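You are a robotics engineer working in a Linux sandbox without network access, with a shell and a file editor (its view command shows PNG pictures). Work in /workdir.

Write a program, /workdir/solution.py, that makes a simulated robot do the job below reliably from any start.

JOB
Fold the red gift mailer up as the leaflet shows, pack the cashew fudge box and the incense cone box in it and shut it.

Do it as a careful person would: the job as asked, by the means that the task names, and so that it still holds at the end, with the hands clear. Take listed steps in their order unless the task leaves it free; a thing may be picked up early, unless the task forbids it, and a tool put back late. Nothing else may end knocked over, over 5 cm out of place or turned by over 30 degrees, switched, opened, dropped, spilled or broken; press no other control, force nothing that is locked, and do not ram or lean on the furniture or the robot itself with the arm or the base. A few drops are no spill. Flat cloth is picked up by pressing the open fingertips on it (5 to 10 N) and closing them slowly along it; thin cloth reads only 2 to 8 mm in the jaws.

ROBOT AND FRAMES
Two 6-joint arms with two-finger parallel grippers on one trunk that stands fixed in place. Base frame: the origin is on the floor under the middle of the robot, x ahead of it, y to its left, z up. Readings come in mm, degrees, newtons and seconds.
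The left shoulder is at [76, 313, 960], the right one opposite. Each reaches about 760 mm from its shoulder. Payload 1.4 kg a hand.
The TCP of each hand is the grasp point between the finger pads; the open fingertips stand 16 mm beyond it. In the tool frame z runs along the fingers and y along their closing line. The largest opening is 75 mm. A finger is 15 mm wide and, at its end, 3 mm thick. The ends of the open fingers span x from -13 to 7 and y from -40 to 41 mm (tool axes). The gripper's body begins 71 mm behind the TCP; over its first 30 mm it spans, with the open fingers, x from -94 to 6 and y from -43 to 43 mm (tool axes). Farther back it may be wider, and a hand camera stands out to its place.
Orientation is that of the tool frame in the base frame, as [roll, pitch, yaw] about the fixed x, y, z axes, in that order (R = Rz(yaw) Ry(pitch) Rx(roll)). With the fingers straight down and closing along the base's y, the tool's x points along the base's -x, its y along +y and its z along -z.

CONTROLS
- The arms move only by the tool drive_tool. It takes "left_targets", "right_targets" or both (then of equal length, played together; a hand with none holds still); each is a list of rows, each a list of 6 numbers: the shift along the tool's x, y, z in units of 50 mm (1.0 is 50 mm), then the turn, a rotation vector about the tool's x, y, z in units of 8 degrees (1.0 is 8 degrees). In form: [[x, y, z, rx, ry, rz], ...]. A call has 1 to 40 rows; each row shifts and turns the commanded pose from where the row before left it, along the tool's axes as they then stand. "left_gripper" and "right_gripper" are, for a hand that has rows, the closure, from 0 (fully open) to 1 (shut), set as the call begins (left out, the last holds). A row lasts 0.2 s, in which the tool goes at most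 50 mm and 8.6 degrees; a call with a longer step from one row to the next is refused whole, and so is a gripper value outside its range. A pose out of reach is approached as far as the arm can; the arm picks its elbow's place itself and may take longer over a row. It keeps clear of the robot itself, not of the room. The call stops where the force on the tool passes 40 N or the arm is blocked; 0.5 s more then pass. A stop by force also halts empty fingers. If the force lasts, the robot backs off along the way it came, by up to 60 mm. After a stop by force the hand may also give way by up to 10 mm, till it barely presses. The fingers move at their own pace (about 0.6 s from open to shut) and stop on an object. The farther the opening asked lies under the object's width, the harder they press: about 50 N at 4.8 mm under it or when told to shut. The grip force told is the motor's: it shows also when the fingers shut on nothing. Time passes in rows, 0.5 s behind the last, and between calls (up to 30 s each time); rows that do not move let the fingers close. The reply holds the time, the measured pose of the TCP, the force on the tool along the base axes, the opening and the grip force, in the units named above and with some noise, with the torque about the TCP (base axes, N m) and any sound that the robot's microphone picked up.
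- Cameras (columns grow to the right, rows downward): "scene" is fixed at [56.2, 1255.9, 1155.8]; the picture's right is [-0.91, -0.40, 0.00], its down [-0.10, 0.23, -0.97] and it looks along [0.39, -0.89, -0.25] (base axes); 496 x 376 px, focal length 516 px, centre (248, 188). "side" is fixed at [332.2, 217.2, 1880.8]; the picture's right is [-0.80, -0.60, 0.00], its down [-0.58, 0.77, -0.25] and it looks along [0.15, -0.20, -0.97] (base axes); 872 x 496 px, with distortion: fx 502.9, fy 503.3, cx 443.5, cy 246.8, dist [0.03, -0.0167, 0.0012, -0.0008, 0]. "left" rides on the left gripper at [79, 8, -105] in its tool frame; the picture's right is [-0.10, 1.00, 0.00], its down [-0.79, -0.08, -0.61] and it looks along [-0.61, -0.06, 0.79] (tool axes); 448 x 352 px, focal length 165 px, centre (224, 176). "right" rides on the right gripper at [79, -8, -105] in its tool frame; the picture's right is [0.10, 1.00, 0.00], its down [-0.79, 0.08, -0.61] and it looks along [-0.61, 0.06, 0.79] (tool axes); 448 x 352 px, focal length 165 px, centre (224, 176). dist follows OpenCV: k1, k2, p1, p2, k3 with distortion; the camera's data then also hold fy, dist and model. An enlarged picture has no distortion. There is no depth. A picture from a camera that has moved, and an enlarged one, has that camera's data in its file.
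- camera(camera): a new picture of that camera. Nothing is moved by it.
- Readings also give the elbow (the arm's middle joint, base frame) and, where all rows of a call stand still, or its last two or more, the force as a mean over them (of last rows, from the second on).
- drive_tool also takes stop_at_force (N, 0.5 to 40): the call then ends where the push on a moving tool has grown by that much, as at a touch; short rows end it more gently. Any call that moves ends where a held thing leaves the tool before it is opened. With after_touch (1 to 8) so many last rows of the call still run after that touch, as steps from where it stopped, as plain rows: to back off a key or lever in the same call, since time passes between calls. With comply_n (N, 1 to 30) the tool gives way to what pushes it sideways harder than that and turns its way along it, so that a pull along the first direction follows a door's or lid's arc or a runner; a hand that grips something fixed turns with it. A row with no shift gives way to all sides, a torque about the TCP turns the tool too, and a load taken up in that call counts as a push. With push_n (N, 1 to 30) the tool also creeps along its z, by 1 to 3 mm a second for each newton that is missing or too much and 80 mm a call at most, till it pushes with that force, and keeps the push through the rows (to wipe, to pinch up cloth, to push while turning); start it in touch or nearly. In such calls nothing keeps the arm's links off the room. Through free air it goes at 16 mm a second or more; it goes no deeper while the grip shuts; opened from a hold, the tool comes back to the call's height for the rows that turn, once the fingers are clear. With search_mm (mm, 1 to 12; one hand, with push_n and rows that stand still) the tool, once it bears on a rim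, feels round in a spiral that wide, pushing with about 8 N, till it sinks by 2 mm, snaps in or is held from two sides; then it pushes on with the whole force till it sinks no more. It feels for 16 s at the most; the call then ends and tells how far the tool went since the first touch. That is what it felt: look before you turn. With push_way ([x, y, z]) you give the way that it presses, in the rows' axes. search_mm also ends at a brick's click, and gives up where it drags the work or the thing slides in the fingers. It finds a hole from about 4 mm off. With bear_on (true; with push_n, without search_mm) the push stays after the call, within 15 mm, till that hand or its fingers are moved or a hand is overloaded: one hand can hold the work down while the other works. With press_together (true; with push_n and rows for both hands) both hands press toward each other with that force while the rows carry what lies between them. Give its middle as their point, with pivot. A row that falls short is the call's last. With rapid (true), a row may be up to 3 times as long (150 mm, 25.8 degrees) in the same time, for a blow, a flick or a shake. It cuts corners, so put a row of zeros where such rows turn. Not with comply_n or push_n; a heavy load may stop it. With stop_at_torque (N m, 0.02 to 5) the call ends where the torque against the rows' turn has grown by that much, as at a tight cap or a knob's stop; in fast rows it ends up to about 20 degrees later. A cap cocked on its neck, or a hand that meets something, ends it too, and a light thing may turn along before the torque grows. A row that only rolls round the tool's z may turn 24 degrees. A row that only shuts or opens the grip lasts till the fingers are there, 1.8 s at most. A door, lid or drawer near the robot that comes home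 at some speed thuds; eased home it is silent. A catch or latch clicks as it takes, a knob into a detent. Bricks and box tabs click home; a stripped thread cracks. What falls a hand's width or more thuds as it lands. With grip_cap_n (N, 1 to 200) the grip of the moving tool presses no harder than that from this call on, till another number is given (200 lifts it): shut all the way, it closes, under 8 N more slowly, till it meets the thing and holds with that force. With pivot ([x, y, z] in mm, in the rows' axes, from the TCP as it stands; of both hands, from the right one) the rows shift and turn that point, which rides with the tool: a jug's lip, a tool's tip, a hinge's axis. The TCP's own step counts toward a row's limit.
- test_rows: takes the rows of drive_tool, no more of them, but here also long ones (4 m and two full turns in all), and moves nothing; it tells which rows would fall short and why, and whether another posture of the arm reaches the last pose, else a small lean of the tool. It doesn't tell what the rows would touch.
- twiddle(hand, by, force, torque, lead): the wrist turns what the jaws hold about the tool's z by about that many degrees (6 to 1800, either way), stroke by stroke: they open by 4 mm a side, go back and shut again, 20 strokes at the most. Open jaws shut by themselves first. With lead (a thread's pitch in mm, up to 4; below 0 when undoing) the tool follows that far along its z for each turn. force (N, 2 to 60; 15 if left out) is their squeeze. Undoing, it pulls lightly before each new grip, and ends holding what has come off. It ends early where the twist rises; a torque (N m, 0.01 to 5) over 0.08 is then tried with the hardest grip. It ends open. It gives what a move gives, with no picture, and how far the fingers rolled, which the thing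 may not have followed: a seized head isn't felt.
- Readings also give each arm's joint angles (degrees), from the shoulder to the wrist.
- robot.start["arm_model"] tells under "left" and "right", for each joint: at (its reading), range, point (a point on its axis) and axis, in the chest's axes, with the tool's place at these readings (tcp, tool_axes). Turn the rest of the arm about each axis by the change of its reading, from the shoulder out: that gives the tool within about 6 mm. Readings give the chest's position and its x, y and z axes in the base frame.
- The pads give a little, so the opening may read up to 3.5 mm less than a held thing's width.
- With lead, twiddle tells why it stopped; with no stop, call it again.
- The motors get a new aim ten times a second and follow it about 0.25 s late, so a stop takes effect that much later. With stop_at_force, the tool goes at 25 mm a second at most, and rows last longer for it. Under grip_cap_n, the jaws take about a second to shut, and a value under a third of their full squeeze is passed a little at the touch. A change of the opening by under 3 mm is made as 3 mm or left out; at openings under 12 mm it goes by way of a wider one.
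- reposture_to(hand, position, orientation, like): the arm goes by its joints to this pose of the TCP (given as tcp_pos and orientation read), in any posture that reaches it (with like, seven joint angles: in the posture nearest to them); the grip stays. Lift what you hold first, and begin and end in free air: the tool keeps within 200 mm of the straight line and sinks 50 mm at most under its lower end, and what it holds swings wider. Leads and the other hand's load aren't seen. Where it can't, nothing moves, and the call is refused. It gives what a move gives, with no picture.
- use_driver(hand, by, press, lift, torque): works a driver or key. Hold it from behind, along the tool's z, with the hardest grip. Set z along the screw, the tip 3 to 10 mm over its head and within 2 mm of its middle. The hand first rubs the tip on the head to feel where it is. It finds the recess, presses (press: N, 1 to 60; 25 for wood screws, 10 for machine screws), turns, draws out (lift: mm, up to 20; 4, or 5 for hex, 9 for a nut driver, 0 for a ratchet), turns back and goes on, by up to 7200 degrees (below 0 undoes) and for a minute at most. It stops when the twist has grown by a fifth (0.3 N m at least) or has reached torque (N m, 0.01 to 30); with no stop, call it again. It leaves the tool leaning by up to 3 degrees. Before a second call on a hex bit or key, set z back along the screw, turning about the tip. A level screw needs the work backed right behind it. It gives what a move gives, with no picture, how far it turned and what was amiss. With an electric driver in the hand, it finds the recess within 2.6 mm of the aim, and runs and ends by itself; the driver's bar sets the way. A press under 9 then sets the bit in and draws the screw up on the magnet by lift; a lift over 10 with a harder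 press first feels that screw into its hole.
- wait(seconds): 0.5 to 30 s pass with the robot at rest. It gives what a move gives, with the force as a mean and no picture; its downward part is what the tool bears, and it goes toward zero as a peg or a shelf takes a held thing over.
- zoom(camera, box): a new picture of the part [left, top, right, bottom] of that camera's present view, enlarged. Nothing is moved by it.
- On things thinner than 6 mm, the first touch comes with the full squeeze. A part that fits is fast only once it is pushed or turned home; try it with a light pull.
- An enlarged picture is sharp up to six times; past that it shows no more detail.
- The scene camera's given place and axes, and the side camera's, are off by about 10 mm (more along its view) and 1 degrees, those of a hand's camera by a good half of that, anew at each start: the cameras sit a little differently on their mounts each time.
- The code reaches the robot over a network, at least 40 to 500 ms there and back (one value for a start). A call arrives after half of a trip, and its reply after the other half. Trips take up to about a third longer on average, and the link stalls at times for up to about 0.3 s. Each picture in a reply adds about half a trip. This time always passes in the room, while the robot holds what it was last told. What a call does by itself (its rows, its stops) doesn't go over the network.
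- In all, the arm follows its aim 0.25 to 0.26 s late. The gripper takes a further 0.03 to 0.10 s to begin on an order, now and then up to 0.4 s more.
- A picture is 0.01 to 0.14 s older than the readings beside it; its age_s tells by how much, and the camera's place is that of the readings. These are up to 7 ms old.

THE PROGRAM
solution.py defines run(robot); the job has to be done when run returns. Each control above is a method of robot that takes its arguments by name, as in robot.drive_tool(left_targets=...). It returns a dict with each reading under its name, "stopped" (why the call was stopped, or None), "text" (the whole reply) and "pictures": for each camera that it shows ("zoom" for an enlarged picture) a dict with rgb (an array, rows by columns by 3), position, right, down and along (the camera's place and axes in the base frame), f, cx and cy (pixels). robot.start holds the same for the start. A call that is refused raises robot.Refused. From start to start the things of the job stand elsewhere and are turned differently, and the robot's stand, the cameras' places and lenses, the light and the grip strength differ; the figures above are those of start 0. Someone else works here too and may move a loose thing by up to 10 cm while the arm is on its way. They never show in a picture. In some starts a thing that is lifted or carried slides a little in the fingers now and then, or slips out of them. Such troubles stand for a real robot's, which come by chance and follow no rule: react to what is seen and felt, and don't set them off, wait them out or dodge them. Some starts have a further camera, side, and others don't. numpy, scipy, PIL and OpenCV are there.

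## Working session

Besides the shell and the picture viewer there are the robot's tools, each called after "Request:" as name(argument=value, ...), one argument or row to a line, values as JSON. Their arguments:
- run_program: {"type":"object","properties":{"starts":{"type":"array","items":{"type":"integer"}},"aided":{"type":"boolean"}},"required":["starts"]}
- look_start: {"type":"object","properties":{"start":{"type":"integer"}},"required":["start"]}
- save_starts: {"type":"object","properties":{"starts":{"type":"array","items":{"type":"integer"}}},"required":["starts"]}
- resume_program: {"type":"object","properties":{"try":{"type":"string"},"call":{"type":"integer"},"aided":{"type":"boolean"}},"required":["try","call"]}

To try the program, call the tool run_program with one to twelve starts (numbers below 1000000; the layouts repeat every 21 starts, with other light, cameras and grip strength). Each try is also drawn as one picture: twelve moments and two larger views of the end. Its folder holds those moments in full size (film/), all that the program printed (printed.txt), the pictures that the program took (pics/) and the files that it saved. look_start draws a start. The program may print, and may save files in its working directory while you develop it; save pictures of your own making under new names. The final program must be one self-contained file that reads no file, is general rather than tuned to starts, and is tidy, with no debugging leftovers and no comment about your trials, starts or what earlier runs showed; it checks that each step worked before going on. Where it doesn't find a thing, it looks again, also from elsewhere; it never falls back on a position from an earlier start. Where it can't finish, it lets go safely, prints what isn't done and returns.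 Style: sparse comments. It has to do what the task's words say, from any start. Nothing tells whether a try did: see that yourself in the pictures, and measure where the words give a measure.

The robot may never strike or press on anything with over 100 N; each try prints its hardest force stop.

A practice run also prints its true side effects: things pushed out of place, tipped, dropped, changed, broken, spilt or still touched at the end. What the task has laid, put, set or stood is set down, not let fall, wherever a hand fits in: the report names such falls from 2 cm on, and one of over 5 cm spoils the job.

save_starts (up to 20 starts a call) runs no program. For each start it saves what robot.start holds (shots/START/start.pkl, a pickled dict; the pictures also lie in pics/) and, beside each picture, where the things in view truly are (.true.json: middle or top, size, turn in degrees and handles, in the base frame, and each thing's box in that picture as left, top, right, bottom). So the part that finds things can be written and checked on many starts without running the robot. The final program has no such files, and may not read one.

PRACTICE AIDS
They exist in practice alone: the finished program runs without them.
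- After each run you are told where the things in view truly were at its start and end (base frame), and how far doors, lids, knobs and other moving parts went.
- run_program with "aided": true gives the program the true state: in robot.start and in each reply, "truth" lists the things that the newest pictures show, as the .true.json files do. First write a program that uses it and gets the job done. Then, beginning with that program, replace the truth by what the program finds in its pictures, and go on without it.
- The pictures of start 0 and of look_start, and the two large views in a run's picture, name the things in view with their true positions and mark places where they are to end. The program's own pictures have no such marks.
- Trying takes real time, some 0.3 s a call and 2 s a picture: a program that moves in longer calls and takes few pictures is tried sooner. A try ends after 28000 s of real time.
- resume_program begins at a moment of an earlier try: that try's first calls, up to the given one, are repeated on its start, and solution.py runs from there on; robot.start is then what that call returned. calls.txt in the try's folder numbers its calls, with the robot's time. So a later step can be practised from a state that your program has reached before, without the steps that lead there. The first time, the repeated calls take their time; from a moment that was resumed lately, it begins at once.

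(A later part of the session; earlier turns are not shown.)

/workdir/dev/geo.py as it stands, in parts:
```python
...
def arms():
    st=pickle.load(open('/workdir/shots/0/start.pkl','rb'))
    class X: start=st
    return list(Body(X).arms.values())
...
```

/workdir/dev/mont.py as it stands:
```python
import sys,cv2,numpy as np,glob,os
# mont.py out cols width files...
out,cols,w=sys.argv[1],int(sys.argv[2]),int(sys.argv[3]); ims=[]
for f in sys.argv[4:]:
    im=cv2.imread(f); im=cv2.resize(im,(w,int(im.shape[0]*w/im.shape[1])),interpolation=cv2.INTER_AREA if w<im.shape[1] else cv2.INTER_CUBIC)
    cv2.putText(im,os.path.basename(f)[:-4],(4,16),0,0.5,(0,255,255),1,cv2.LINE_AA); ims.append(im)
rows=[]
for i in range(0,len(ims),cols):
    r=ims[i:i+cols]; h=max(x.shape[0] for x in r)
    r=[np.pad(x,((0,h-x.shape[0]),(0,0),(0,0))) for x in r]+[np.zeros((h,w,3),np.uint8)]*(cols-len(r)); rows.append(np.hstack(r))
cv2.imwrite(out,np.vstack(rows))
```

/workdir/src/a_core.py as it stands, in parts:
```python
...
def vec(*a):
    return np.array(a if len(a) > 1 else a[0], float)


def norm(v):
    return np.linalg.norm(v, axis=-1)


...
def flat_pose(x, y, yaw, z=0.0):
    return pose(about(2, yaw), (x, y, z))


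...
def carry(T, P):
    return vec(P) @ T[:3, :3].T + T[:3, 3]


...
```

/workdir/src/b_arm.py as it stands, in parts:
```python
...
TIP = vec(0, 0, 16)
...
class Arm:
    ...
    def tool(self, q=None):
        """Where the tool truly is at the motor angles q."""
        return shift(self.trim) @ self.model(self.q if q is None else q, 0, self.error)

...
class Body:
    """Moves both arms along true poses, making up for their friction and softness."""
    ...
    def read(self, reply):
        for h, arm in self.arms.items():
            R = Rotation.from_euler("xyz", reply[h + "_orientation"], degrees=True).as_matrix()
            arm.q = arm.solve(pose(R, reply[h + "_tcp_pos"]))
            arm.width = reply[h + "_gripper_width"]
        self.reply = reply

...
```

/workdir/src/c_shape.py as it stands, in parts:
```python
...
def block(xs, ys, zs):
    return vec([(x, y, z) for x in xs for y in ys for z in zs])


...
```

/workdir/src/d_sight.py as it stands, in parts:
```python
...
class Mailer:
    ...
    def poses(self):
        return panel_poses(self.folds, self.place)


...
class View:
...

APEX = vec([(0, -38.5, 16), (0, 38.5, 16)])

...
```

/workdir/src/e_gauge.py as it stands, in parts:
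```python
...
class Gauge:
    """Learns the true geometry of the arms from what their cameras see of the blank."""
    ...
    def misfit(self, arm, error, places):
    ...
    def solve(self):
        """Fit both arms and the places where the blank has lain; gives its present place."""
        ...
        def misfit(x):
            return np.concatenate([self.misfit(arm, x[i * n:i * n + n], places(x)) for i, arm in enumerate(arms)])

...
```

```bash
cd /workdir && cat dev/aid.py dev/x0.py dev/x1.py dev/lib.py dev/geo.py dev/dry.py dev/last.sh; cat /tmp/run.py
```

```text
import pickle, time
np.set_printoptions(precision=1, suppress=True, linewidth=220)
SH={'front wall':'F','back wall':'B','lid':'lid','tuck flap':'tuck','left lid wing':'wingL','right lid wing':'wingR','left front ear':'earFL','right front ear':'earFR','left back ear':'earBL','right back ear':'earBR','left outer wall':'outerL','right outer wall':'outerR','left wall top':'topL','right wall top':'topR','left inner wall':'innerL','right inner wall':'innerR'}
class Spy:
    def __init__(s,robot,n=0): s.r=robot; s.start=robot.start; s.Refused=robot.Refused; s.n=n; s.truth={}; s.fresh=set(); s.note(robot.start); s.t0=time.time()
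    def note(s,r):
        s.fresh=set()
        for t in r.get('truth') or []:
            k=SH.get(t['name'][16:],t['name']); s.truth[k]=t; s.fresh.add(k)
    def __getattr__(s,name):
        def f(**k):
            r=getattr(s.r,name)(**k); s.n+=1; s.note(r)
            if name in('drive_tool','reposture_to','wait'):
                odd=[l for l in r['text'].split('\n') if not l.startswith(('clock','left_','right_','chest','left joints','right joints'))]
                if odd: log('  !!',s.n,odd)
            return r
        return f
    def mailer(s):
        t=s.truth['red gift mailer']; return flat_pose(*t['centre'][:2],t['yaw'],740)
    def line(s,keys=None):
        if 'red gift mailer' not in s.truth: return ''
        t=s.truth['red gift mailer']
        return f"M{[int(x) for x in t['centre']]} {t['yaw']:.0f} t{t['tilt']} "+' '.join(f"{k}={s.truth[k]['now']:.0f}"+('' if k in s.fresh else '?') for k in SH.values() if k in s.truth and (k in keys if keys else abs(s.truth[k]['now'])>=1))
_LOG=open('log.txt','w')
def log(*a): print(*a,file=_LOG,flush=True)
def zoom_at(robot,c,name,P,half):
    d=vec(P)-c['position']; z=d@c['along']
    x=c['cx']+c['f']*(d@c['right'])/z; y=c['cy']+c['f']*(d@c['down'])/z; H,W=c['rgb'].shape[:2]
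    b=min(half*c['f']/z,H/2); a=b*W/H
    x=np.clip(x,a,W-a); y=np.clip(y,b,H-b)
    return robot.zoom(camera=name,box=[int(x-a),int(y-b),int(x+a),int(y+b)])
def setup(robot):
    global b,L,R,M,r
    r=Spy(robot); b=Body(r); L,R=b.left,b.right
    L.error[:24]=[-5.15,-2.82,0,-.29,-1.7,0, .09,1.15,.23,-1.66,.9,-1.5, 0,.12,.03,.14,.12,.2, 0,.03,-.02,.42,.4,0]
    R.error[:24]=[6.77,2.14,2.43,.29,.18,.06, .57,.87,-.08,3.4,3.77,-1.55, 0,.09,0,.26,.07,.17, 0,-.16,-.13,0,0,0]
    R.trim=vec(0,0,-8)
    M=flat_pose(408.7,59,-98.6,740)
    for a in (L,R): b.reposture(a,vec(-15,20,85,70,90,0))
def P(u,v,h,Rm,F=None):
    T=M@pose(Rm,(u,v,h)); return T if F is None else (T,M[:3,:3]@vec(F))
def sh(a,tag=''):
    log(r.n,tag,a.name[0],carry(inv(M),carry(a.tool(a.goal),a.point)),carry(inv(M),a.at()),'F',M[:3,:3].T@a.push(),r.line())
def snap(u,v,h,half=110,cam='scene'): zoom_at(r,r.start['pictures'][cam],cam,carry(M,(u,v,h)),half)
def down(arm,p,roll=0,extra=0):
    out=unit((p-arm.root)*(1,1,0)); t=np.clip((norm((p-arm.root)[:2])-470)/5,0,35)+extra
    return pose(facing(out*sind(t)-EZ*cosd(t),-out)@about(2,roll),p)
def drag(M0,M1,pts):
    arms=(L,R); F=np.linspace(0,1,9)
    path={a:vec([carry(blend(M0,M1,f),(*p,3)) for f in F]) for a,p in zip(arms,pts)}
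    for a in arms: a.opening=0; a.point=TIP
    b.drive({a:b.track(a,[down(a,path[a][0]+(0,0,60))],30) for a in arms})
    b.drive({a:b.track(a,[down(a,path[a][0]+(0,0,8)),(down(a,path[a][0]),vec(0,0,-4))],8) for a in arms})
    b.drive({a:b.track(a,[(down(a,p),vec(0,0,-4)+2*unit(d)) for p,d in zip(path[a],np.gradient(path[a],axis=0))],100,100) for a in arms},1)
    sh(L,'drag'); sh(R)
    b.drive({a:b.track(a,[(down(a,a.at()),vec(0,0,-2)),down(a,a.at()+(0,0,70))],20) for a in arms})
def newM():
    global M
    r.camera(camera='side'); M=r.mailer(); log(r.line())
import glob
for _f in sorted(glob.glob('/workdir/src/*.py'))+['/workdir/dev/geo.py']: exec(compile(open(_f).read(),_f,'exec'))
L,R=arms()
from scipy.spatial import ConvexHull
import pickle
np.set_printoptions(precision=1, suppress=True, linewidth=220)
def arms():
    st=pickle.load(open('/workdir/shots/0/start.pkl','rb'))
    class X: start=st
    return list(Body(X).arms.values())
def _dots():
    D={}
    for k,(_,_,_,o) in PANELS.items():
        e=np.concatenate([np.linspace(a,b,int(norm(b-a)/2)+2)[:-1] for a,b in zip(o,np.roll(o,-1,0))])
        g=[(x,y,0) for x in np.arange(o[:,0].min()+2,o[:,0].max(),4) for y in np.arange(o[:,1].min()+2,o[:,1].max(),4) if cv2.pointPolygonTest(np.float32(o[:,:2]),(x,y),False)>0]
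        D[k]=np.r_[e,vec(g)]
    return D
DOTS=_dots()
PN=['f0','f1','f2','f3']*2+['plate','lump','stalk','cam','motor','j5','link4','j4','fore','upper']
def gaps(parts,folds,M,lim=25):
    """{panel:(gap,part)} under lim, and table"""
    Ps=panel_poses(folds,M); out={}
    W={k:carry(Ps[k],d) for k,d in DOTS.items()}
    for n,p in zip(PN,parts):
        t=p[:,2].min()-M[2,3]
        if t<out.get('table',(lim,))[0]: out['table']=(round(t),n)
        lo,hi=p.min(0)-lim,p.max(0)+lim; E=None
        for k,w in W.items():
            w=w[((w>lo)&(w<hi)).all(1)]
            if not len(w): continue
            if E is None: E=np.unique(ConvexHull(p).equations.round(4),axis=0)
            g=(w@E[:,:3].T+E[:,3]).max(1).min()-1.5
            if g<out.get(k,(lim,))[0]: out[k]=(round(g),n)
    return out
_DIRS=unit(np.random.default_rng(0).normal(size=(1500,3)))
def apart(A,B):
    a=np.array([(p@_DIRS.T).min(0) for p in A]); b=np.array([(p@_DIRS.T).max(0) for p in B])
    g=(a[:,None]-b[None]).max(2); i,j=np.unravel_index(g.argmin(),g.shape); return round(g.min()),PN[i],PN[j]
def draw(partsets,folds,M,eye=(1,.6,.8),size=400,span=620,centre=None):
    R=facing(-vec(eye),np.cross(-vec(eye),(0,0,1)) if abs(eye[2])<50 else (0,-1,0)); c=M[:3,3]+(0,0,90) if centre is None else centre
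    im=np.full((size,size,3),235,'u1'); zb=np.full((size,size),1e9); yy,xx=np.mgrid[:size,:size]
    def face(p,col):
        d=(p-c)@R*size/span; d[:,:2]+=size/2; n=unit(np.cross(d,np.roll(d,-1,0)).sum(0))
        if abs(n[2])<.02: n[2]=.02
        m=np.zeros((size,size),'u1'); cv2.fillPoly(m,[np.int32(d[:,:2]*8)],1,shift=3)
        if len(p)>3: cv2.polylines(m,[np.int32(d[:,:2]*8)],True,2,shift=3)
        I=np.nonzero(m); z=np.clip(d[0,2]-((xx[I]-d[0,0])*n[0]+(yy[I]-d[0,1])*n[1])/n[2],d[:,2].min(),d[:,2].max()); ok=z<zb[I]; I=(I[0][ok],I[1][ok])
        zb[I]=z[ok]; im[I]=vec(col)*(.45+.55*abs(n@unit((.4,.5,.8))))*np.where(m[I]==2,.4,1)[:,None]
    Ps=panel_poses(folds,M)
    for k,v in PANELS.items(): face(carry(Ps[k],v[3]),(70,70,240))
    for parts,col in zip(partsets,((220,160,90),(110,200,110))):
        for p in parts:
            for s in ConvexHull(p).simplices: face(p[s],col)
    return im
def sheet(ims,cols=4,f='/tmp/m.png'):
    ims=ims+[0*ims[0]]*(-len(ims)%cols); cv2.imwrite(f,np.vstack([np.hstack(ims[i:i+cols]) for i in range(0,len(ims),cols)]))
# dry run: python3 dev/dry.py [start]  -- ideal robot, no physics
import sys,pickle,json,runpy,os,numpy as np
from scipy.spatial.transform import Rotation as Ro
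st=sys.argv[1] if len(sys.argv)>1 else '1002'
class Any(dict):
    def __missing__(s,k): return {'now':float(os.environ.get('NOW',60))}
class Fake:
    class Refused(Exception): pass
    def __init__(s):
        s.start=pickle.load(open(f'/workdir/shots/{st}/start.pkl','rb')); s.start['truth']=json.load(open(f'/workdir/shots/{st}/pics/000_side.true.json'))['things']
        s.p={h:np.array(s.start[h+'_tcp_pos']) for h in('left','right')}; s.R={h:Ro.from_euler('xyz',s.start[h+'_orientation'],degrees=True) for h in s.p}; s.w={h:75. for h in s.p}
    def rep(s):
        r=dict(s.start); r['pictures']['zoom']=r['pictures']['side']; r['stopped']=None; r['text']='clock'
        for h in s.p: r[h+'_tcp_pos']=s.p[h]; r[h+'_orientation']=s.R[h].as_euler('xyz',degrees=True); r[h+'_gripper_width']=s.w[h]
        return r
    def drive_tool(s,**k):
        for h in s.p:
            for row in k.get(h+'_targets',[]):
                s.p[h]=s.p[h]+s.R[h].apply(np.array(row[:3])*50); s.R[h]=s.R[h]*Ro.from_rotvec(np.array(row[3:])*8,degrees=True)
            if h+'_gripper' in k: s.w[h]=75*(1-k[h+'_gripper'])
        return s.rep()
    def reposture_to(s,hand,position,orientation,like): s.p[hand]=np.array(position); s.R[hand]=Ro.from_euler('xyz',orientation,degrees=True); return s.rep()
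    def __getattr__(s,n): return lambda **k:s.rep()
os.chdir('/tmp'); g=runpy.run_path('/workdir/solution.py')
S=g['Spy']; i0=S.__init__
def ini(s,*a,**k): i0(s,*a,**k); t=Any(); t.update({k:v for k,v in s.truth.items() if 'now' not in v}); s.truth=t; s.note=lambda r:None
S.__init__=ini
try: g['run'](Fake()); print('dry ok')
except Exception as e:
    import traceback; tb=e.__traceback__
    while tb.tb_next:
        tb=tb.tb_next; print(tb.tb_lineno,open('/workdir/solution.py').readlines()[tb.tb_lineno-1].strip()[:130] if 'solution' in tb.tb_frame.f_code.co_filename else '')
    print(repr(e)); q=tb.tb_frame.f_locals.get('q')
    if q is not None and np.ndim(q)==2: m=g['room_in_joints'](q); print(m.argmin(),len(q),q[m.argmin()])
#!/bin/bash
# last.sh [cols width] : log + montage of newest run
d=$(ls -d /workdir/runs/* | tail -1); echo $d; cat $d/log.txt; rm -f /tmp/m.png
p=$(ls $d/pics/*.png 2>/dev/null | grep -v /000_)
[ -n "$p" ] && python3 /workdir/dev/mont.py /tmp/m.png ${1:-3} ${2:-448} $p
true
def run(robot):
    r=Spy(robot); b=Body(r); g=Gauge(b); REC=[]
    n0=Gauge.note
    def note(s,arm,view,m):
        T=view.T.copy(); ok=n0(s,arm,view,m); D=inv(T)@view.T; log(r.n,arm.name,ok,D[:3,3],rotvec(D[:3,:3])); return ok
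    Gauge.note=note
    m=g.calibrate(); log(m.place[:3,3],yaw_of(m.place),r.line(),time.time()-r.t0)
    for a in b.arms.values():
        log(a.error); log(g.misfit(a,a.error,np.array(g.places))[30:])
        for tilt,roll,uv in ((0,0,(0,0)),(25,0,(0,0)),(25,90,(0,0)),(40,-90,(0,0)),(5,90,(0,0)),(5,-90,(0,0))):
            P=carry(m.place,RIM*.7); p=P[np.abs(norm((P-a.root)[:,:2])-400-3*tilt).argmin()]
            out=unit((p-a.root)*(1,1,0)); T=pose(facing(out*sind(tilt)-EZ*cosd(tilt),-out)@about(2,roll),p)
            q=a.angles(shift(0,0,70)@T)
            if room_in_joints(q)<2 or a.side*p[1]<-130: continue
            a.opening=0; b.swing({a:[q]}); b.move(a,shift(0,0,12)@T,(shift(0,0,3)@T,vec(0,0,-4)),step=6); h=a.at()[2]-m.place[2,3]; q=a.q; F=a.push()[2]
            b.move(a,(shift(0,0,3)@T,vec(0,0,-12))); log(a.name,tilt,roll,round(h,1),round(F),round(a.at()[2]-m.place[2,3],1)); REC.append((a.name,q,h))
            b.move(a,shift(0,0,70)@T,step=25)
        b.swing({a:[np.r_[a.goal[0],PARK[1:]],PARK]})
    pickle.dump(dict(places=g.places,sights={a.name:s for a,s in g.sights.items()},tips={a.name:s[1] for a,s in g.tips.items()},err={h:a.error for h,a in b.arms.items()},mount={h:a.mount for h,a in b.arms.items()},touch=REC),open('cal.pkl','wb'))
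```

View /workdir/start0/pics/000_side.png

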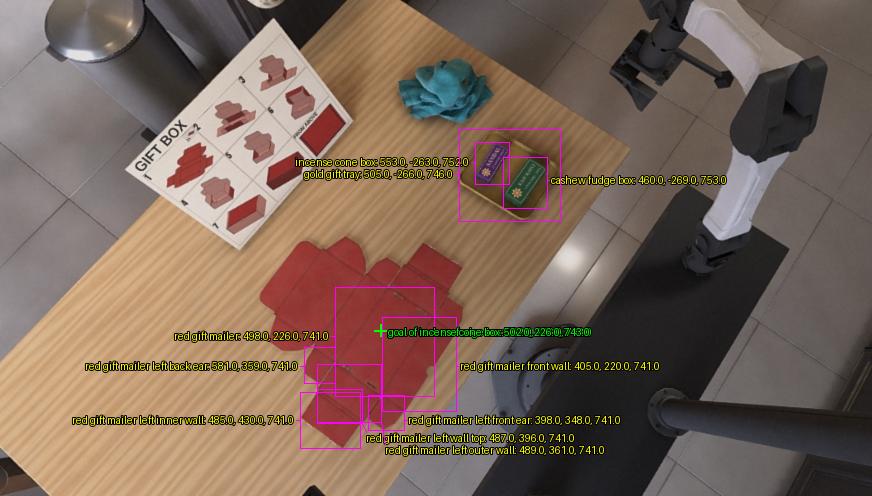

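View /workdir/start0/pics/000_scene.png

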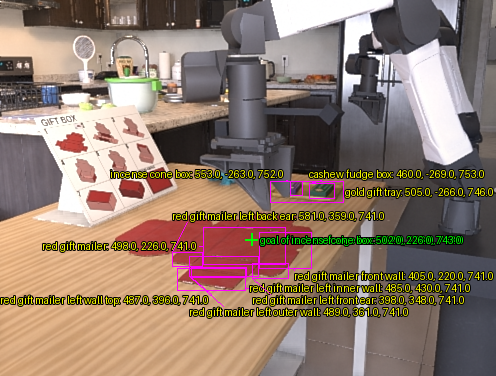

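```bash
cd /workdir && ls runs pics runs/020_start1002 && python3 -c "
import json
d=json.load(open('shots/0/pics/000_side.true.json'))
for t in d['things']: print(t)
" | cut -c1-420 && python3 -c "
import pickle
print(pickle.load(open('/workdir/dev/poses.pkl','rb')))"
```

```text
pics:

runs:
002_start0
003_start4
005_start0
006_start1002
007_start14
008_start1002
008_start15
008_start36
009_start0
009_start1
010_start1002
011_start1002
012_start1002
013_start1002
014_start1002
015_start1002
016_start1002
017_start1002
018_start1002
019_start1
019_start1002
019_start14
019_start9
020_start1002
020_start11
020_start8

runs/020_start1002:
cal.pkl
calls.txt
film
film.png
log.txt
pics
printed.txt
solution.py
{'name': 'red gift mailer', 'centre': [498.0, 226.0, 741.0], 'size': [206.0, 123.0, 3.0], 'yaw': -86.0, 'tilt': 0, 'foot_top_z': [740.0, 743.0], 'box': [335, 287, 434, 396]}
{'name': 'cashew fudge box', 'centre': [460.0, -269.0, 753.0], 'size': [115.0, 52.0, 18.0], 'yaw': -88.0, 'tilt': 0, 'foot_top_z': [744.0, 762.0], 'box': [503, 157, 547, 208]}
{'name': 'red gift mailer inside', 'top': [502.0, 226.0, 743.0], 'size': [162.0, 96.0], 'yaw': -86.0}
{'name': 'incense cone box', 'centre': [553.0, -263.0, 752.0], 'size': [100.0, 40.0, 17.0], 'yaw': -83.0, 'tilt': 0, 'foot_top_z': [744.0, 761.0], 'box': [475, 142, 509, 184]}
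{'name': 'red gift mailer left inner wall', 'centre': [485.0, 430.0, 741.0], 'handles': [[484.0, 453.0, 741.0]], 'moves': 'turns', 'axis': [1.0, 0.06, 0.0], 'pivot': [487.0, 399.0, 741.0], 'now': 0.0, 'shut_open': [90.0, 0.0], 'box': [300, 392, 360, 448]}
{'name': 'red gift mailer left front ear', 'centre': [398.0, 348.0, 741.0], 'handles': [[401.0, 370.0, 741.0]], 'moves': 'turns', 'axis': [1.0, 0.06, 0.0], 'pivot': [398.0, 320.0, 741.0], 'now': -0.0, 'shut_open': [90.0, 0.0], 'box': [368, 395, 404, 430]}
{'name': 'red gift mailer left wall top', 'centre': [487.0, 396.0, 741.0], 'moves': 'turns', 'axis': [1.0, 0.06, 0.0], 'pivot': [487.0, 392.0, 741.0], 'now': 0.0, 'shut_open': [90.0, 0.0], 'box': [317, 389, 362, 423]}
{'name': 'red gift mailer left outer wall', 'centre': [489.0, 361.0, 741.0], 'moves': 'turns', 'axis': [1.0, 0.06, 0.0], 'pivot': [491.0, 329.0, 741.0], 'now': 0.0, 'shut_open': [90.0, 0.0], 'box': [317, 364, 381, 422]}
{'name': 'gold gift tray', 'centre': [505.0, -266.0, 746.0], 'size': [170.0, 200.0, 13.0], 'yaw': -86.0, 'tilt': 0, 'foot_top_z': [740.0, 753.0], 'box': [459, 129, 560, 221]}
{'name': 'red gift mailer left back ear', 'centre': [581.0, 359.0, 741.0], 'handles': [[576.0, 380.0, 741.0]], 'moves': 'turns', 'axis': [1.0, 0.06, 0.0], 'pivot': [585.0, 331.0, 741.0], 'now': 0.0, 'shut_open': [90.0, 0.0], 'box': [304, 347, 335, 383]}
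{'name': 'red gift mailer front wall', 'centre': [405.0, 220.0, 741.0], 'moves': 'turns', 'axis': [-0.06, 1.0, 0.0], 'pivot': [436.0, 222.0, 741.0], 'now': 0.0, 'shut_open': [90.0, 0.0], 'box': [382, 317, 456, 411]}
[[ 4.97516968e+02  2.26058886e+02 -8.64443584e+01]
 [ 5.71164120e+02  2.32579901e+02  5.03859146e+01]
 [ 4.79809909e+02  2.69741763e+02  4.26542224e+01]
 [ 4.86519911e+02  1.66586843e+02 -6.12991242e+01]
 [ 4.04988624e+02  2.76558116e+02 -3.89377068e+01]
 [ 4.69088535e+02  1.40969071e+02 -5.57292524e+01]
 [ 3.87288683e+02  2.30069885e+02 -9.17614467e+01]
 [ 4.98230498e+02  2.23598000e+02 -5.99925570e+01]
 [ 4.48665085e+02  1.30957009e+02 -6.05232178e+01]
 [ 4.14955046e+02  3.54925147e+02 -1.48353005e+02]
 [ 5.01340378e+02  1.96584320e+02 -1.33288288e+02]
 [ 3.90405166e+02  3.91347378e+01 -1.32727748e+01]
 [ 4.90114796e+02  2.42752621e+02 -5.94646276e+01]
 [ 3.62433002e+02  3.36048542e+02 -5.62041792e+01]
 [ 3.95043462e+02  2.02113962e+02 -2.01550525e-01]
 [ 4.08716404e+02  5.89503881e+01 -9.86173872e+01]
 [ 4.59384119e+02  2.24271301e+02 -8.11519472e+01]
 [ 4.81442826e+02  2.07880214e+02  2.55910245e+01]
 [ 4.37251381e+02  1.26672635e+02 -1.23579380e+02]
 [ 4.57383637e+02  2.32204644e+02 -9.47099925e+01]]
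```

```bash
cd /workdir && cat > /tmp/fit.py <<'E'
exec(open('/workdir/dev/lib.py').read())
st=pickle.load(open('/workdir/shots/0/start.pkl','rb'))
class X: start=st
import glob
for ap in [(0,38.5,16),(0,37.5,16),(3,37.5,16),(-3,37.5,16),None]:
  for f in sorted(glob.glob('runs/020*/cal.pkl')):
    d=pickle.load(open(f,'rb')); b=Body(X); g=Gauge(b); g.places=list(d['places'])
    s=f.split('start')[1].split('/')[0]; S=pickle.load(open(f'shots/{s}/start.pkl','rb'))
    for h,a in b.arms.items():
        a.mount=d['mount'][h]; a.error=d['err'][h]; g.sights[a]=d['sights'][h]
        if ap: g.tips[a]=View(S['pictures'][h]),d['tips'][h]
    if ap: APEX=vec([(ap[0],-ap[1],ap[2]),ap])
    g.solve(); P=g.solve()
    print(ap,s,round(P[2,3],1),'chi',[round((g.misfit(a,a.error,np.array(g.places))**2).sum()) for a in b.arms.values()],vec([carry(b.arms[h].tool(q),TIP)[2]-P[2,3] for h,q,_ in d['touch']]),[a.error[24:27] for a in b.arms.values()])
E
python3 /tmp/fit.py; ls runs/01[5-8]*/pics runs/002*/pics runs/003*/pics | head -80
```

```text
(0, 38.5, 16) 1002 750.0 chi [396, 365] [-2.3 -0.1 -2.5 -2.  -2.3 -2.4 -1.3  0.4 -2.  -1.4 -2.  -1.7] [array([ 4.1,  1.3, 12.4]), array([-2.6,  1.7, -3.5])]
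(0, 38.5, 16) 8 747.3 chi [360, 201] [-2.4 -0.  -1.6 -1.4 -2.3 -2.4  0.7 -1.6 -1.  -1.1 -0.6] [array([ 2.4, -5.7, -0.6]), array([-1.5,  2.8,  5.7])]
(0, 37.5, 16) 1002 749.8 chi [658, 511] [-2.3 -0.1 -2.5 -2.  -2.3 -2.4 -1.1  0.6 -1.9 -1.2 -1.9 -1.5] [array([ 4.1,  1.3, 12.4]), array([-2.1,  1.6, -3.3])]
(0, 37.5, 16) 8 747.2 chi [547, 354] [-2.4  0.1 -1.6 -1.3 -2.2 -2.3  0.9 -1.5 -0.9 -1.  -0.5] [array([ 2.2, -5.7, -0.5]), array([-1.4,  2.8,  5.9])]
(3, 37.5, 16) 1002 745.9 chi [294, 311] [0.6 2.9 0.5 0.9 0.7 0.6 1.  2.8 0.4 1.  0.3 0.7] [array([ 4.6, -1.3, 14.5]), array([-2.7, -0.7, -1.9])]
(3, 37.5, 16) 8 743.5 chi [326, 158] [-0.3  2.2  0.4  0.7 -0.1 -0.2  2.9  0.7  1.2  0.9  1.3] [array([ 2.3, -8. ,  0.9]), array([-1.4,  0.3,  7.2])]
(-3, 37.5, 16) 1002 753.5 chi [1207, 838] [-4.9 -2.9 -5.2 -4.7 -5.  -5.1 -3.1 -1.5 -4.2 -3.3 -4.  -3.6] [array([ 3.3,  3.7, 10.5]), array([-1.3,  3.8, -4.6])]
(-3, 37.5, 16) 8 750.6 chi [876, 659] [-4.1 -1.8 -3.3 -3.3 -4.  -4.1 -1.  -3.6 -2.8 -2.7 -2.1] [array([ 1.6, -3.7, -1.7]), array([-1. ,  5.2,  4.6])]
None 1002 743.7 chi [67, 213] [1.3 3.7 1.4 1.2 1.4 1.2 1.9 3.9 1.4 2.4 1.5 1.9] [array([ 3.7, -2.9, 13.8]), array([-1.8, -2.7, -1.8])]
None 8 741.5 chi [158, 41] [-0.2  2.3  0.6  0.7 -0.  -0.1  3.6  1.3  2.3  1.2  1.7] [array([ 1.4, -8.8,  0.3]), array([-0.5, -1.4,  5.5])]
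runs/002_start0/pics:
000_left.json
000_left.png
000_right.json
000_right.png
000_scene.json
000_scene.png
000_side.json
000_side.png
001_zoom.json
001_zoom.png
002_zoom.json
002_zoom.png
003_zoom.json
003_zoom.png
004_zoom.json
004_zoom.png
005_zoom.json
005_zoom.png

runs/003_start4/pics:
000_left.json
000_left.png
000_right.json
000_right.png
000_scene.json
000_scene.png
000_side.json
000_side.png
001_zoom.json
001_zoom.png
002_zoom.json
002_zoom.png
003_zoom.json
003_zoom.png
004_zoom.json
004_zoom.png
005_zoom.json
005_zoom.png
006_zoom.json
006_zoom.png
007_zoom.json
007_zoom.png
008_zoom.json
008_zoom.png
009_zoom.json
009_zoom.png
010_zoom.json
010_zoom.png

runs/015_start1002/pics:
000_left.json
000_left.png
000_right.json
000_right.png
000_scene.json
000_scene.png
000_side.json
000_side.png
045_zoom.json
045_zoom.png

runs/016_start1002/pics:
000_left.json
000_left.png
000_right.json
000_right.png
000_scene.json
000_scene.png
000_side.json
000_side.png
005_zoom.json
005_zoom.png
008_zoom.json
008_zoom.png
011_zoom.json
011_zoom.png
014_zoom.json
014_zoom.png
```

```bash
cd /workdir && sed -i 's/for ap in .*/for ap in [(5,38,16),(6.5,38,16),(5,38.5,16),(6.5,38.5,16),(8,38.5,16),(6.5,37.5,16),(6.5,38,14.5)]:/' /tmp/fit.py && python3 /tmp/fit.py | cut -c1-130; python3 dev/mont.py /tmp/m.png 3 500 runs/002_start0/pics/00[1-5]_zoom.png runs/015_start1002/pics/045_zoom.png
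```

```text
(5, 38, 16) 1002 743.4 chi [113, 222] [2.2 4.7 2.4 2.6 2.4 2.3 2.  4.  1.6 2.2 1.5 1.9] [array([ 4.4, -3.1, 15.6]), array([-2.9, -
(5, 38, 16) 8 741.0 chi [194, 61] [1.1 3.7 1.8 2.1 1.2 1.1 4.1 2.  2.5 1.9 2.3] [array([ 2.4, -9.6,  1.8]), array([-1.4, -1.5,  7.
(6.5, 38, 16) 1002 741.7 chi [87, 219] [3.2 5.8 3.4 3.6 3.4 3.3 2.7 4.7 2.4 3.  2.3 2.7] [array([ 4.2, -4.3, 16. ]), array([-2.8, 
(6.5, 38, 16) 8 739.1 chi [181, 51] [2.  4.6 2.7 3.  2.2 2.1 5.  2.9 3.4 2.7 3.1] [array([  2.4, -10.8,   2.3]), array([-1.3, -2.8
(5, 38.5, 16) 1002 743.7 chi [85, 214] [1.9 4.4 2.  2.2 2.1 1.9 1.5 3.5 1.2 1.7 1.1 1.5] [array([ 4.4, -3. , 15. ]), array([-2.9, 
(5, 38.5, 16) 8 741.0 chi [169, 46] [0.9 3.4 1.6 1.9 1.  0.9 3.8 1.7 2.3 1.6 2. ] [array([ 2.6, -9.5,  1.4]), array([-1.5, -1.4,  
(6.5, 38.5, 16) 1002 742.0 chi [76, 223] [2.7 5.2 2.9 3.  2.9 2.7 2.2 4.2 1.9 2.5 1.9 2.2] [array([ 4.3, -4.3, 15.1]), array([-2.8
(6.5, 38.5, 16) 8 739.1 chi [172, 47] [1.6 4.2 2.3 2.7 1.8 1.7 4.6 2.5 3.2 2.3 2.7] [array([  2.5, -10.7,   1.7]), array([-1.4, -2
(8, 38.5, 16) 1002 740.3 chi [96, 258] [3.4 6.  3.7 3.7 3.6 3.5 2.9 5.  2.8 3.4 2.8 3.1] [array([ 4.2, -5.5, 15.1]), array([-2.8, 
(8, 38.5, 16) 8 737.3 chi [201, 67] [2.3 4.9 3.  3.4 2.5 2.4 5.4 3.4 4.  2.9 3.3] [array([  2.4, -11.9,   1.8]), array([-1.3, -4. 
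(6.5, 37.5, 16) 1002 741.4 chi [112, 230] [3.6 6.2 3.8 4.  3.9 3.7 3.2 5.2 2.8 3.4 2.8 3.2] [array([ 4.2, -4.4, 16.6]), array([-2.
(6.5, 37.5, 16) 8 739.0 chi [207, 67] [2.3 4.9 2.9 3.2 2.4 2.3 5.3 3.2 3.7 3.  3.4] [array([  2.2, -10.8,   2.6]), array([-1.3, -2
(6.5, 38, 14.5) 1002 743.1 chi [78, 215] [2.1 4.6 2.3 2.5 2.3 2.2 1.8 3.8 1.5 2.  1.4 1.8] [array([ 4.2, -3.5, 15. ]), array([-2.7
(6.5, 38, 14.5) 8 740.3 chi [167, 44] [1.1 3.7 1.8 2.1 1.3 1.2 4.2 2.  2.6 1.9 2.3] [array([ 2.4, -9.9,  1.5]), array([-1.3, -1.9,
```

View /tmp/m.png

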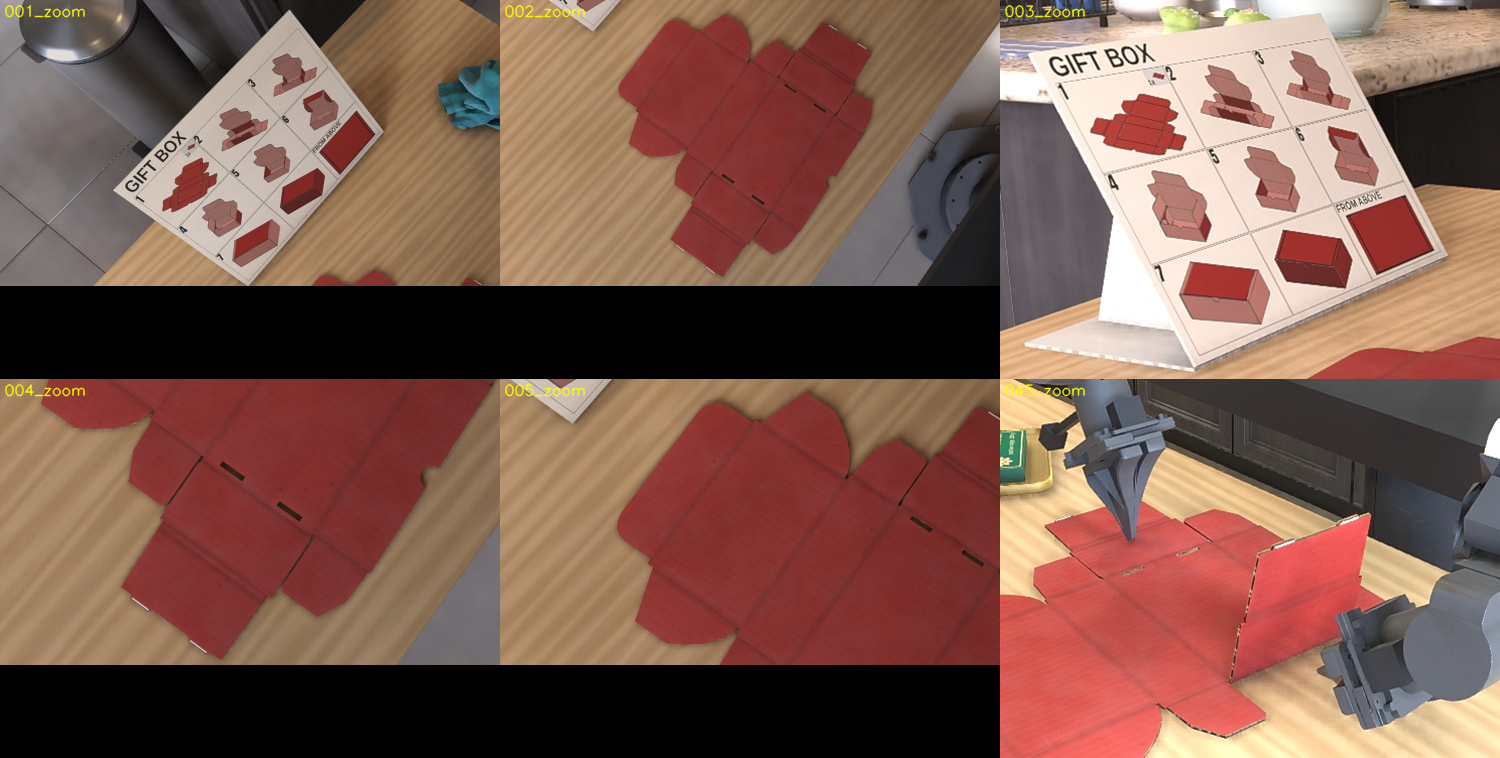

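```bash
cd /workdir && sed -i 's/APEX = vec(\[(0, -38.5, 16), (0, 38.5, 16)\])/APEX = vec([(6.5, -38.2, 16), (6.5, 38.2, 16)])/' src/d_sight.py && cat > /tmp/lay.py <<'E'
exec(open('/workdir/dev/lib.py').read())
import json,glob,os
P=pickle.load(open('dev/poses.pkl','rb')); seen={}
for s in sorted(map(int,os.listdir('shots'))):
    T={}
    for f in glob.glob(f'shots/{s}/pics/*.true.json'):
        for t in json.load(open(f))['things']: T[t['name']]=t
    m=T['red gift mailer']; k=norm(P[:,:2]-m['centre'][:2]).argmin()
    if k in seen: print('   ',s,'=',k,end=''); continue
    seen[k]=1; t=T['gold gift tray']; c=carry(flat_pose(*t['centre'][:2],t['yaw']),block((-85,85),(-100,100),[0]))[:,:2]; c=c[np.argsort(-c[:,1])[:2]]
    print(s,m['centre'][:2],m['yaw'],'tray',t['centre'][:2],t['yaw'],c.round().ravel(),'items',[(T[n]['centre'][:2],T[n]['yaw']) for n in('cashew fudge box','incense cone box')],[(n,T[n].get('centre')) for n in T if not n.startswith(('red gift','gold','cashew','incense'))])
E
python3 /tmp/lay.py | sed 's/\.0//g' | cut -c1-220
```

```text
0 [498, 226] -86 tray [505, -266] -86 [ 599. -174.  399. -188.] items [([460, -269], -88), ([553, -263], -83)] []Traceback (most recent call last):
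  File "/tmp/lay.py", line 10, in <module>
    seen[k]=1; t=T['gold gift tray']; c=carry(flat_pose(*t['centre'][:2],t['yaw']),block((-85,85),(-100,100),[0]))[:,:2]; c=c[np.argsort(-c[:,1])[:2]]
                 ~^^^^^^^^^^^^^^^^^^
KeyError: 'gold gift tray'
```

```bash
cd /workdir && sed -i "s/    if k in seen:.*/    if k in seen or not all(n in T for n in('gold gift tray','cashew fudge box','incense cone box')): print('(',s,'=',k,')',end=''); continue/; s/print(s,m/print(s,k,m/" /tmp/lay.py; python3 /tmp/lay.py | sed 's/\.0//g' | cut -c1-260; python3 dev/mont.py /tmp/m.png 5 380 $(for i in $(seq 0 19); do echo shots/$i/pics/000_side.png; done)
```

```text
0 0 [498, 226] -86 tray [505, -266] -86 [ 599. -174.  399. -188.] items [([460, -269], -88), ([553, -263], -83)] []
( 1 = 1 )2 2 [480, 270] 43 tray [435, -128] -132 [ 418.    2.  304. -124.] items [([402, -98], -134), ([471, -160], -129)] [('teal t-shirt', [711, -252, 772])]
3 3 [487, 167] -61 tray [464, -321] -105 [ 389. -213.  583. -265.] items [([421, -309], -107), ([510, -334], -102)] []
4 4 [405, 277] -39 tray [378, -161] 3 [458. -57. 288. -66.] items [([380, -206], 1), ([376, -113], 6)] []
5 5 [469, 141] -56 tray [467, -180] -19 [ 419.  -58.  580. -113.] items [([452, -223], -21), ([483, -135], -16)] []
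( 6 = 6 )( 7 = 7 )8 8 [449, 131] -61 tray [371, -265] -91 [ 272. -178.  472. -182.] items [([326, -264], -93), ([419, -266], -88)] []
( 9 = 9 )10 10 [501, 197] -133 tray [410, -188] 80 [ 326.  -87.  523. -122.] items [([454, -196], 78), ([362, -180], 83)] []
11 11 [390, 39] -13 tray [377, -374] -75 [ 452. -266.  258. -318.] items [([333, -386], -77), ([423, -362], -72)] []
12 12 [490, 243] -59 tray [404, -237] 54 [ 373. -109.  535. -227.] items [([441, -264], 52), ([365, -209], 57)] []
( 13 = 13 )14 14 [395, 202] 0 tray [346, -72] 74 [273.  37. 466. -18.] items [([389, -85], 72), ([300, -59], 77)] []
15 15 [409, 59] -99 tray [416, -367] -122 [ 376. -242.  546. -348.] items [([378, -343], -124), ([456, -393], -119)] []
( 16 = 16 )( 17 = 17 )18 18 [437, 127] -124 tray [392, -267] -86 [ 486. -175.  286. -189.] items [([348, -270], -88), ([440, -263], -83)] []
( 19 = 19 )( 21 = 0 )( 22 = 1 )( 23 = 2 )( 24 = 3 )( 25 = 4 )( 26 = 5 )( 27 = 6 )28 7 [498, 224] -60 tray [384, -72] 171 [316.  40. 484.  13.] items [([391, -28], 169), ([376, -120], 174)] []
( 29 = 8 )30 9 [415, 355] -148 tray [379, -122] -96 [288. -27. 487. -48.] items [([334, -117], -99), ([427, -127], -93)] []
( 1001 = 14 )( 1002 = 15 )1003 16 [459, 224] -81 tray [380, -165] -121 [ 338.  -41.  509. -144.] items [([342, -142], -123), ([421, -190], -118)] []
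( 1004 = 17 )( 1005 = 18 )( 1006 = 19 )( 500000 = 11 )( 500001 = 12 )500002 13 [362, 336] -56 tray [418, -134] 63 [ 367.  -13.  546. -104.] items [([458, -155], 61), ([376, -112], 66)] []
( 999999 = 0 )
```

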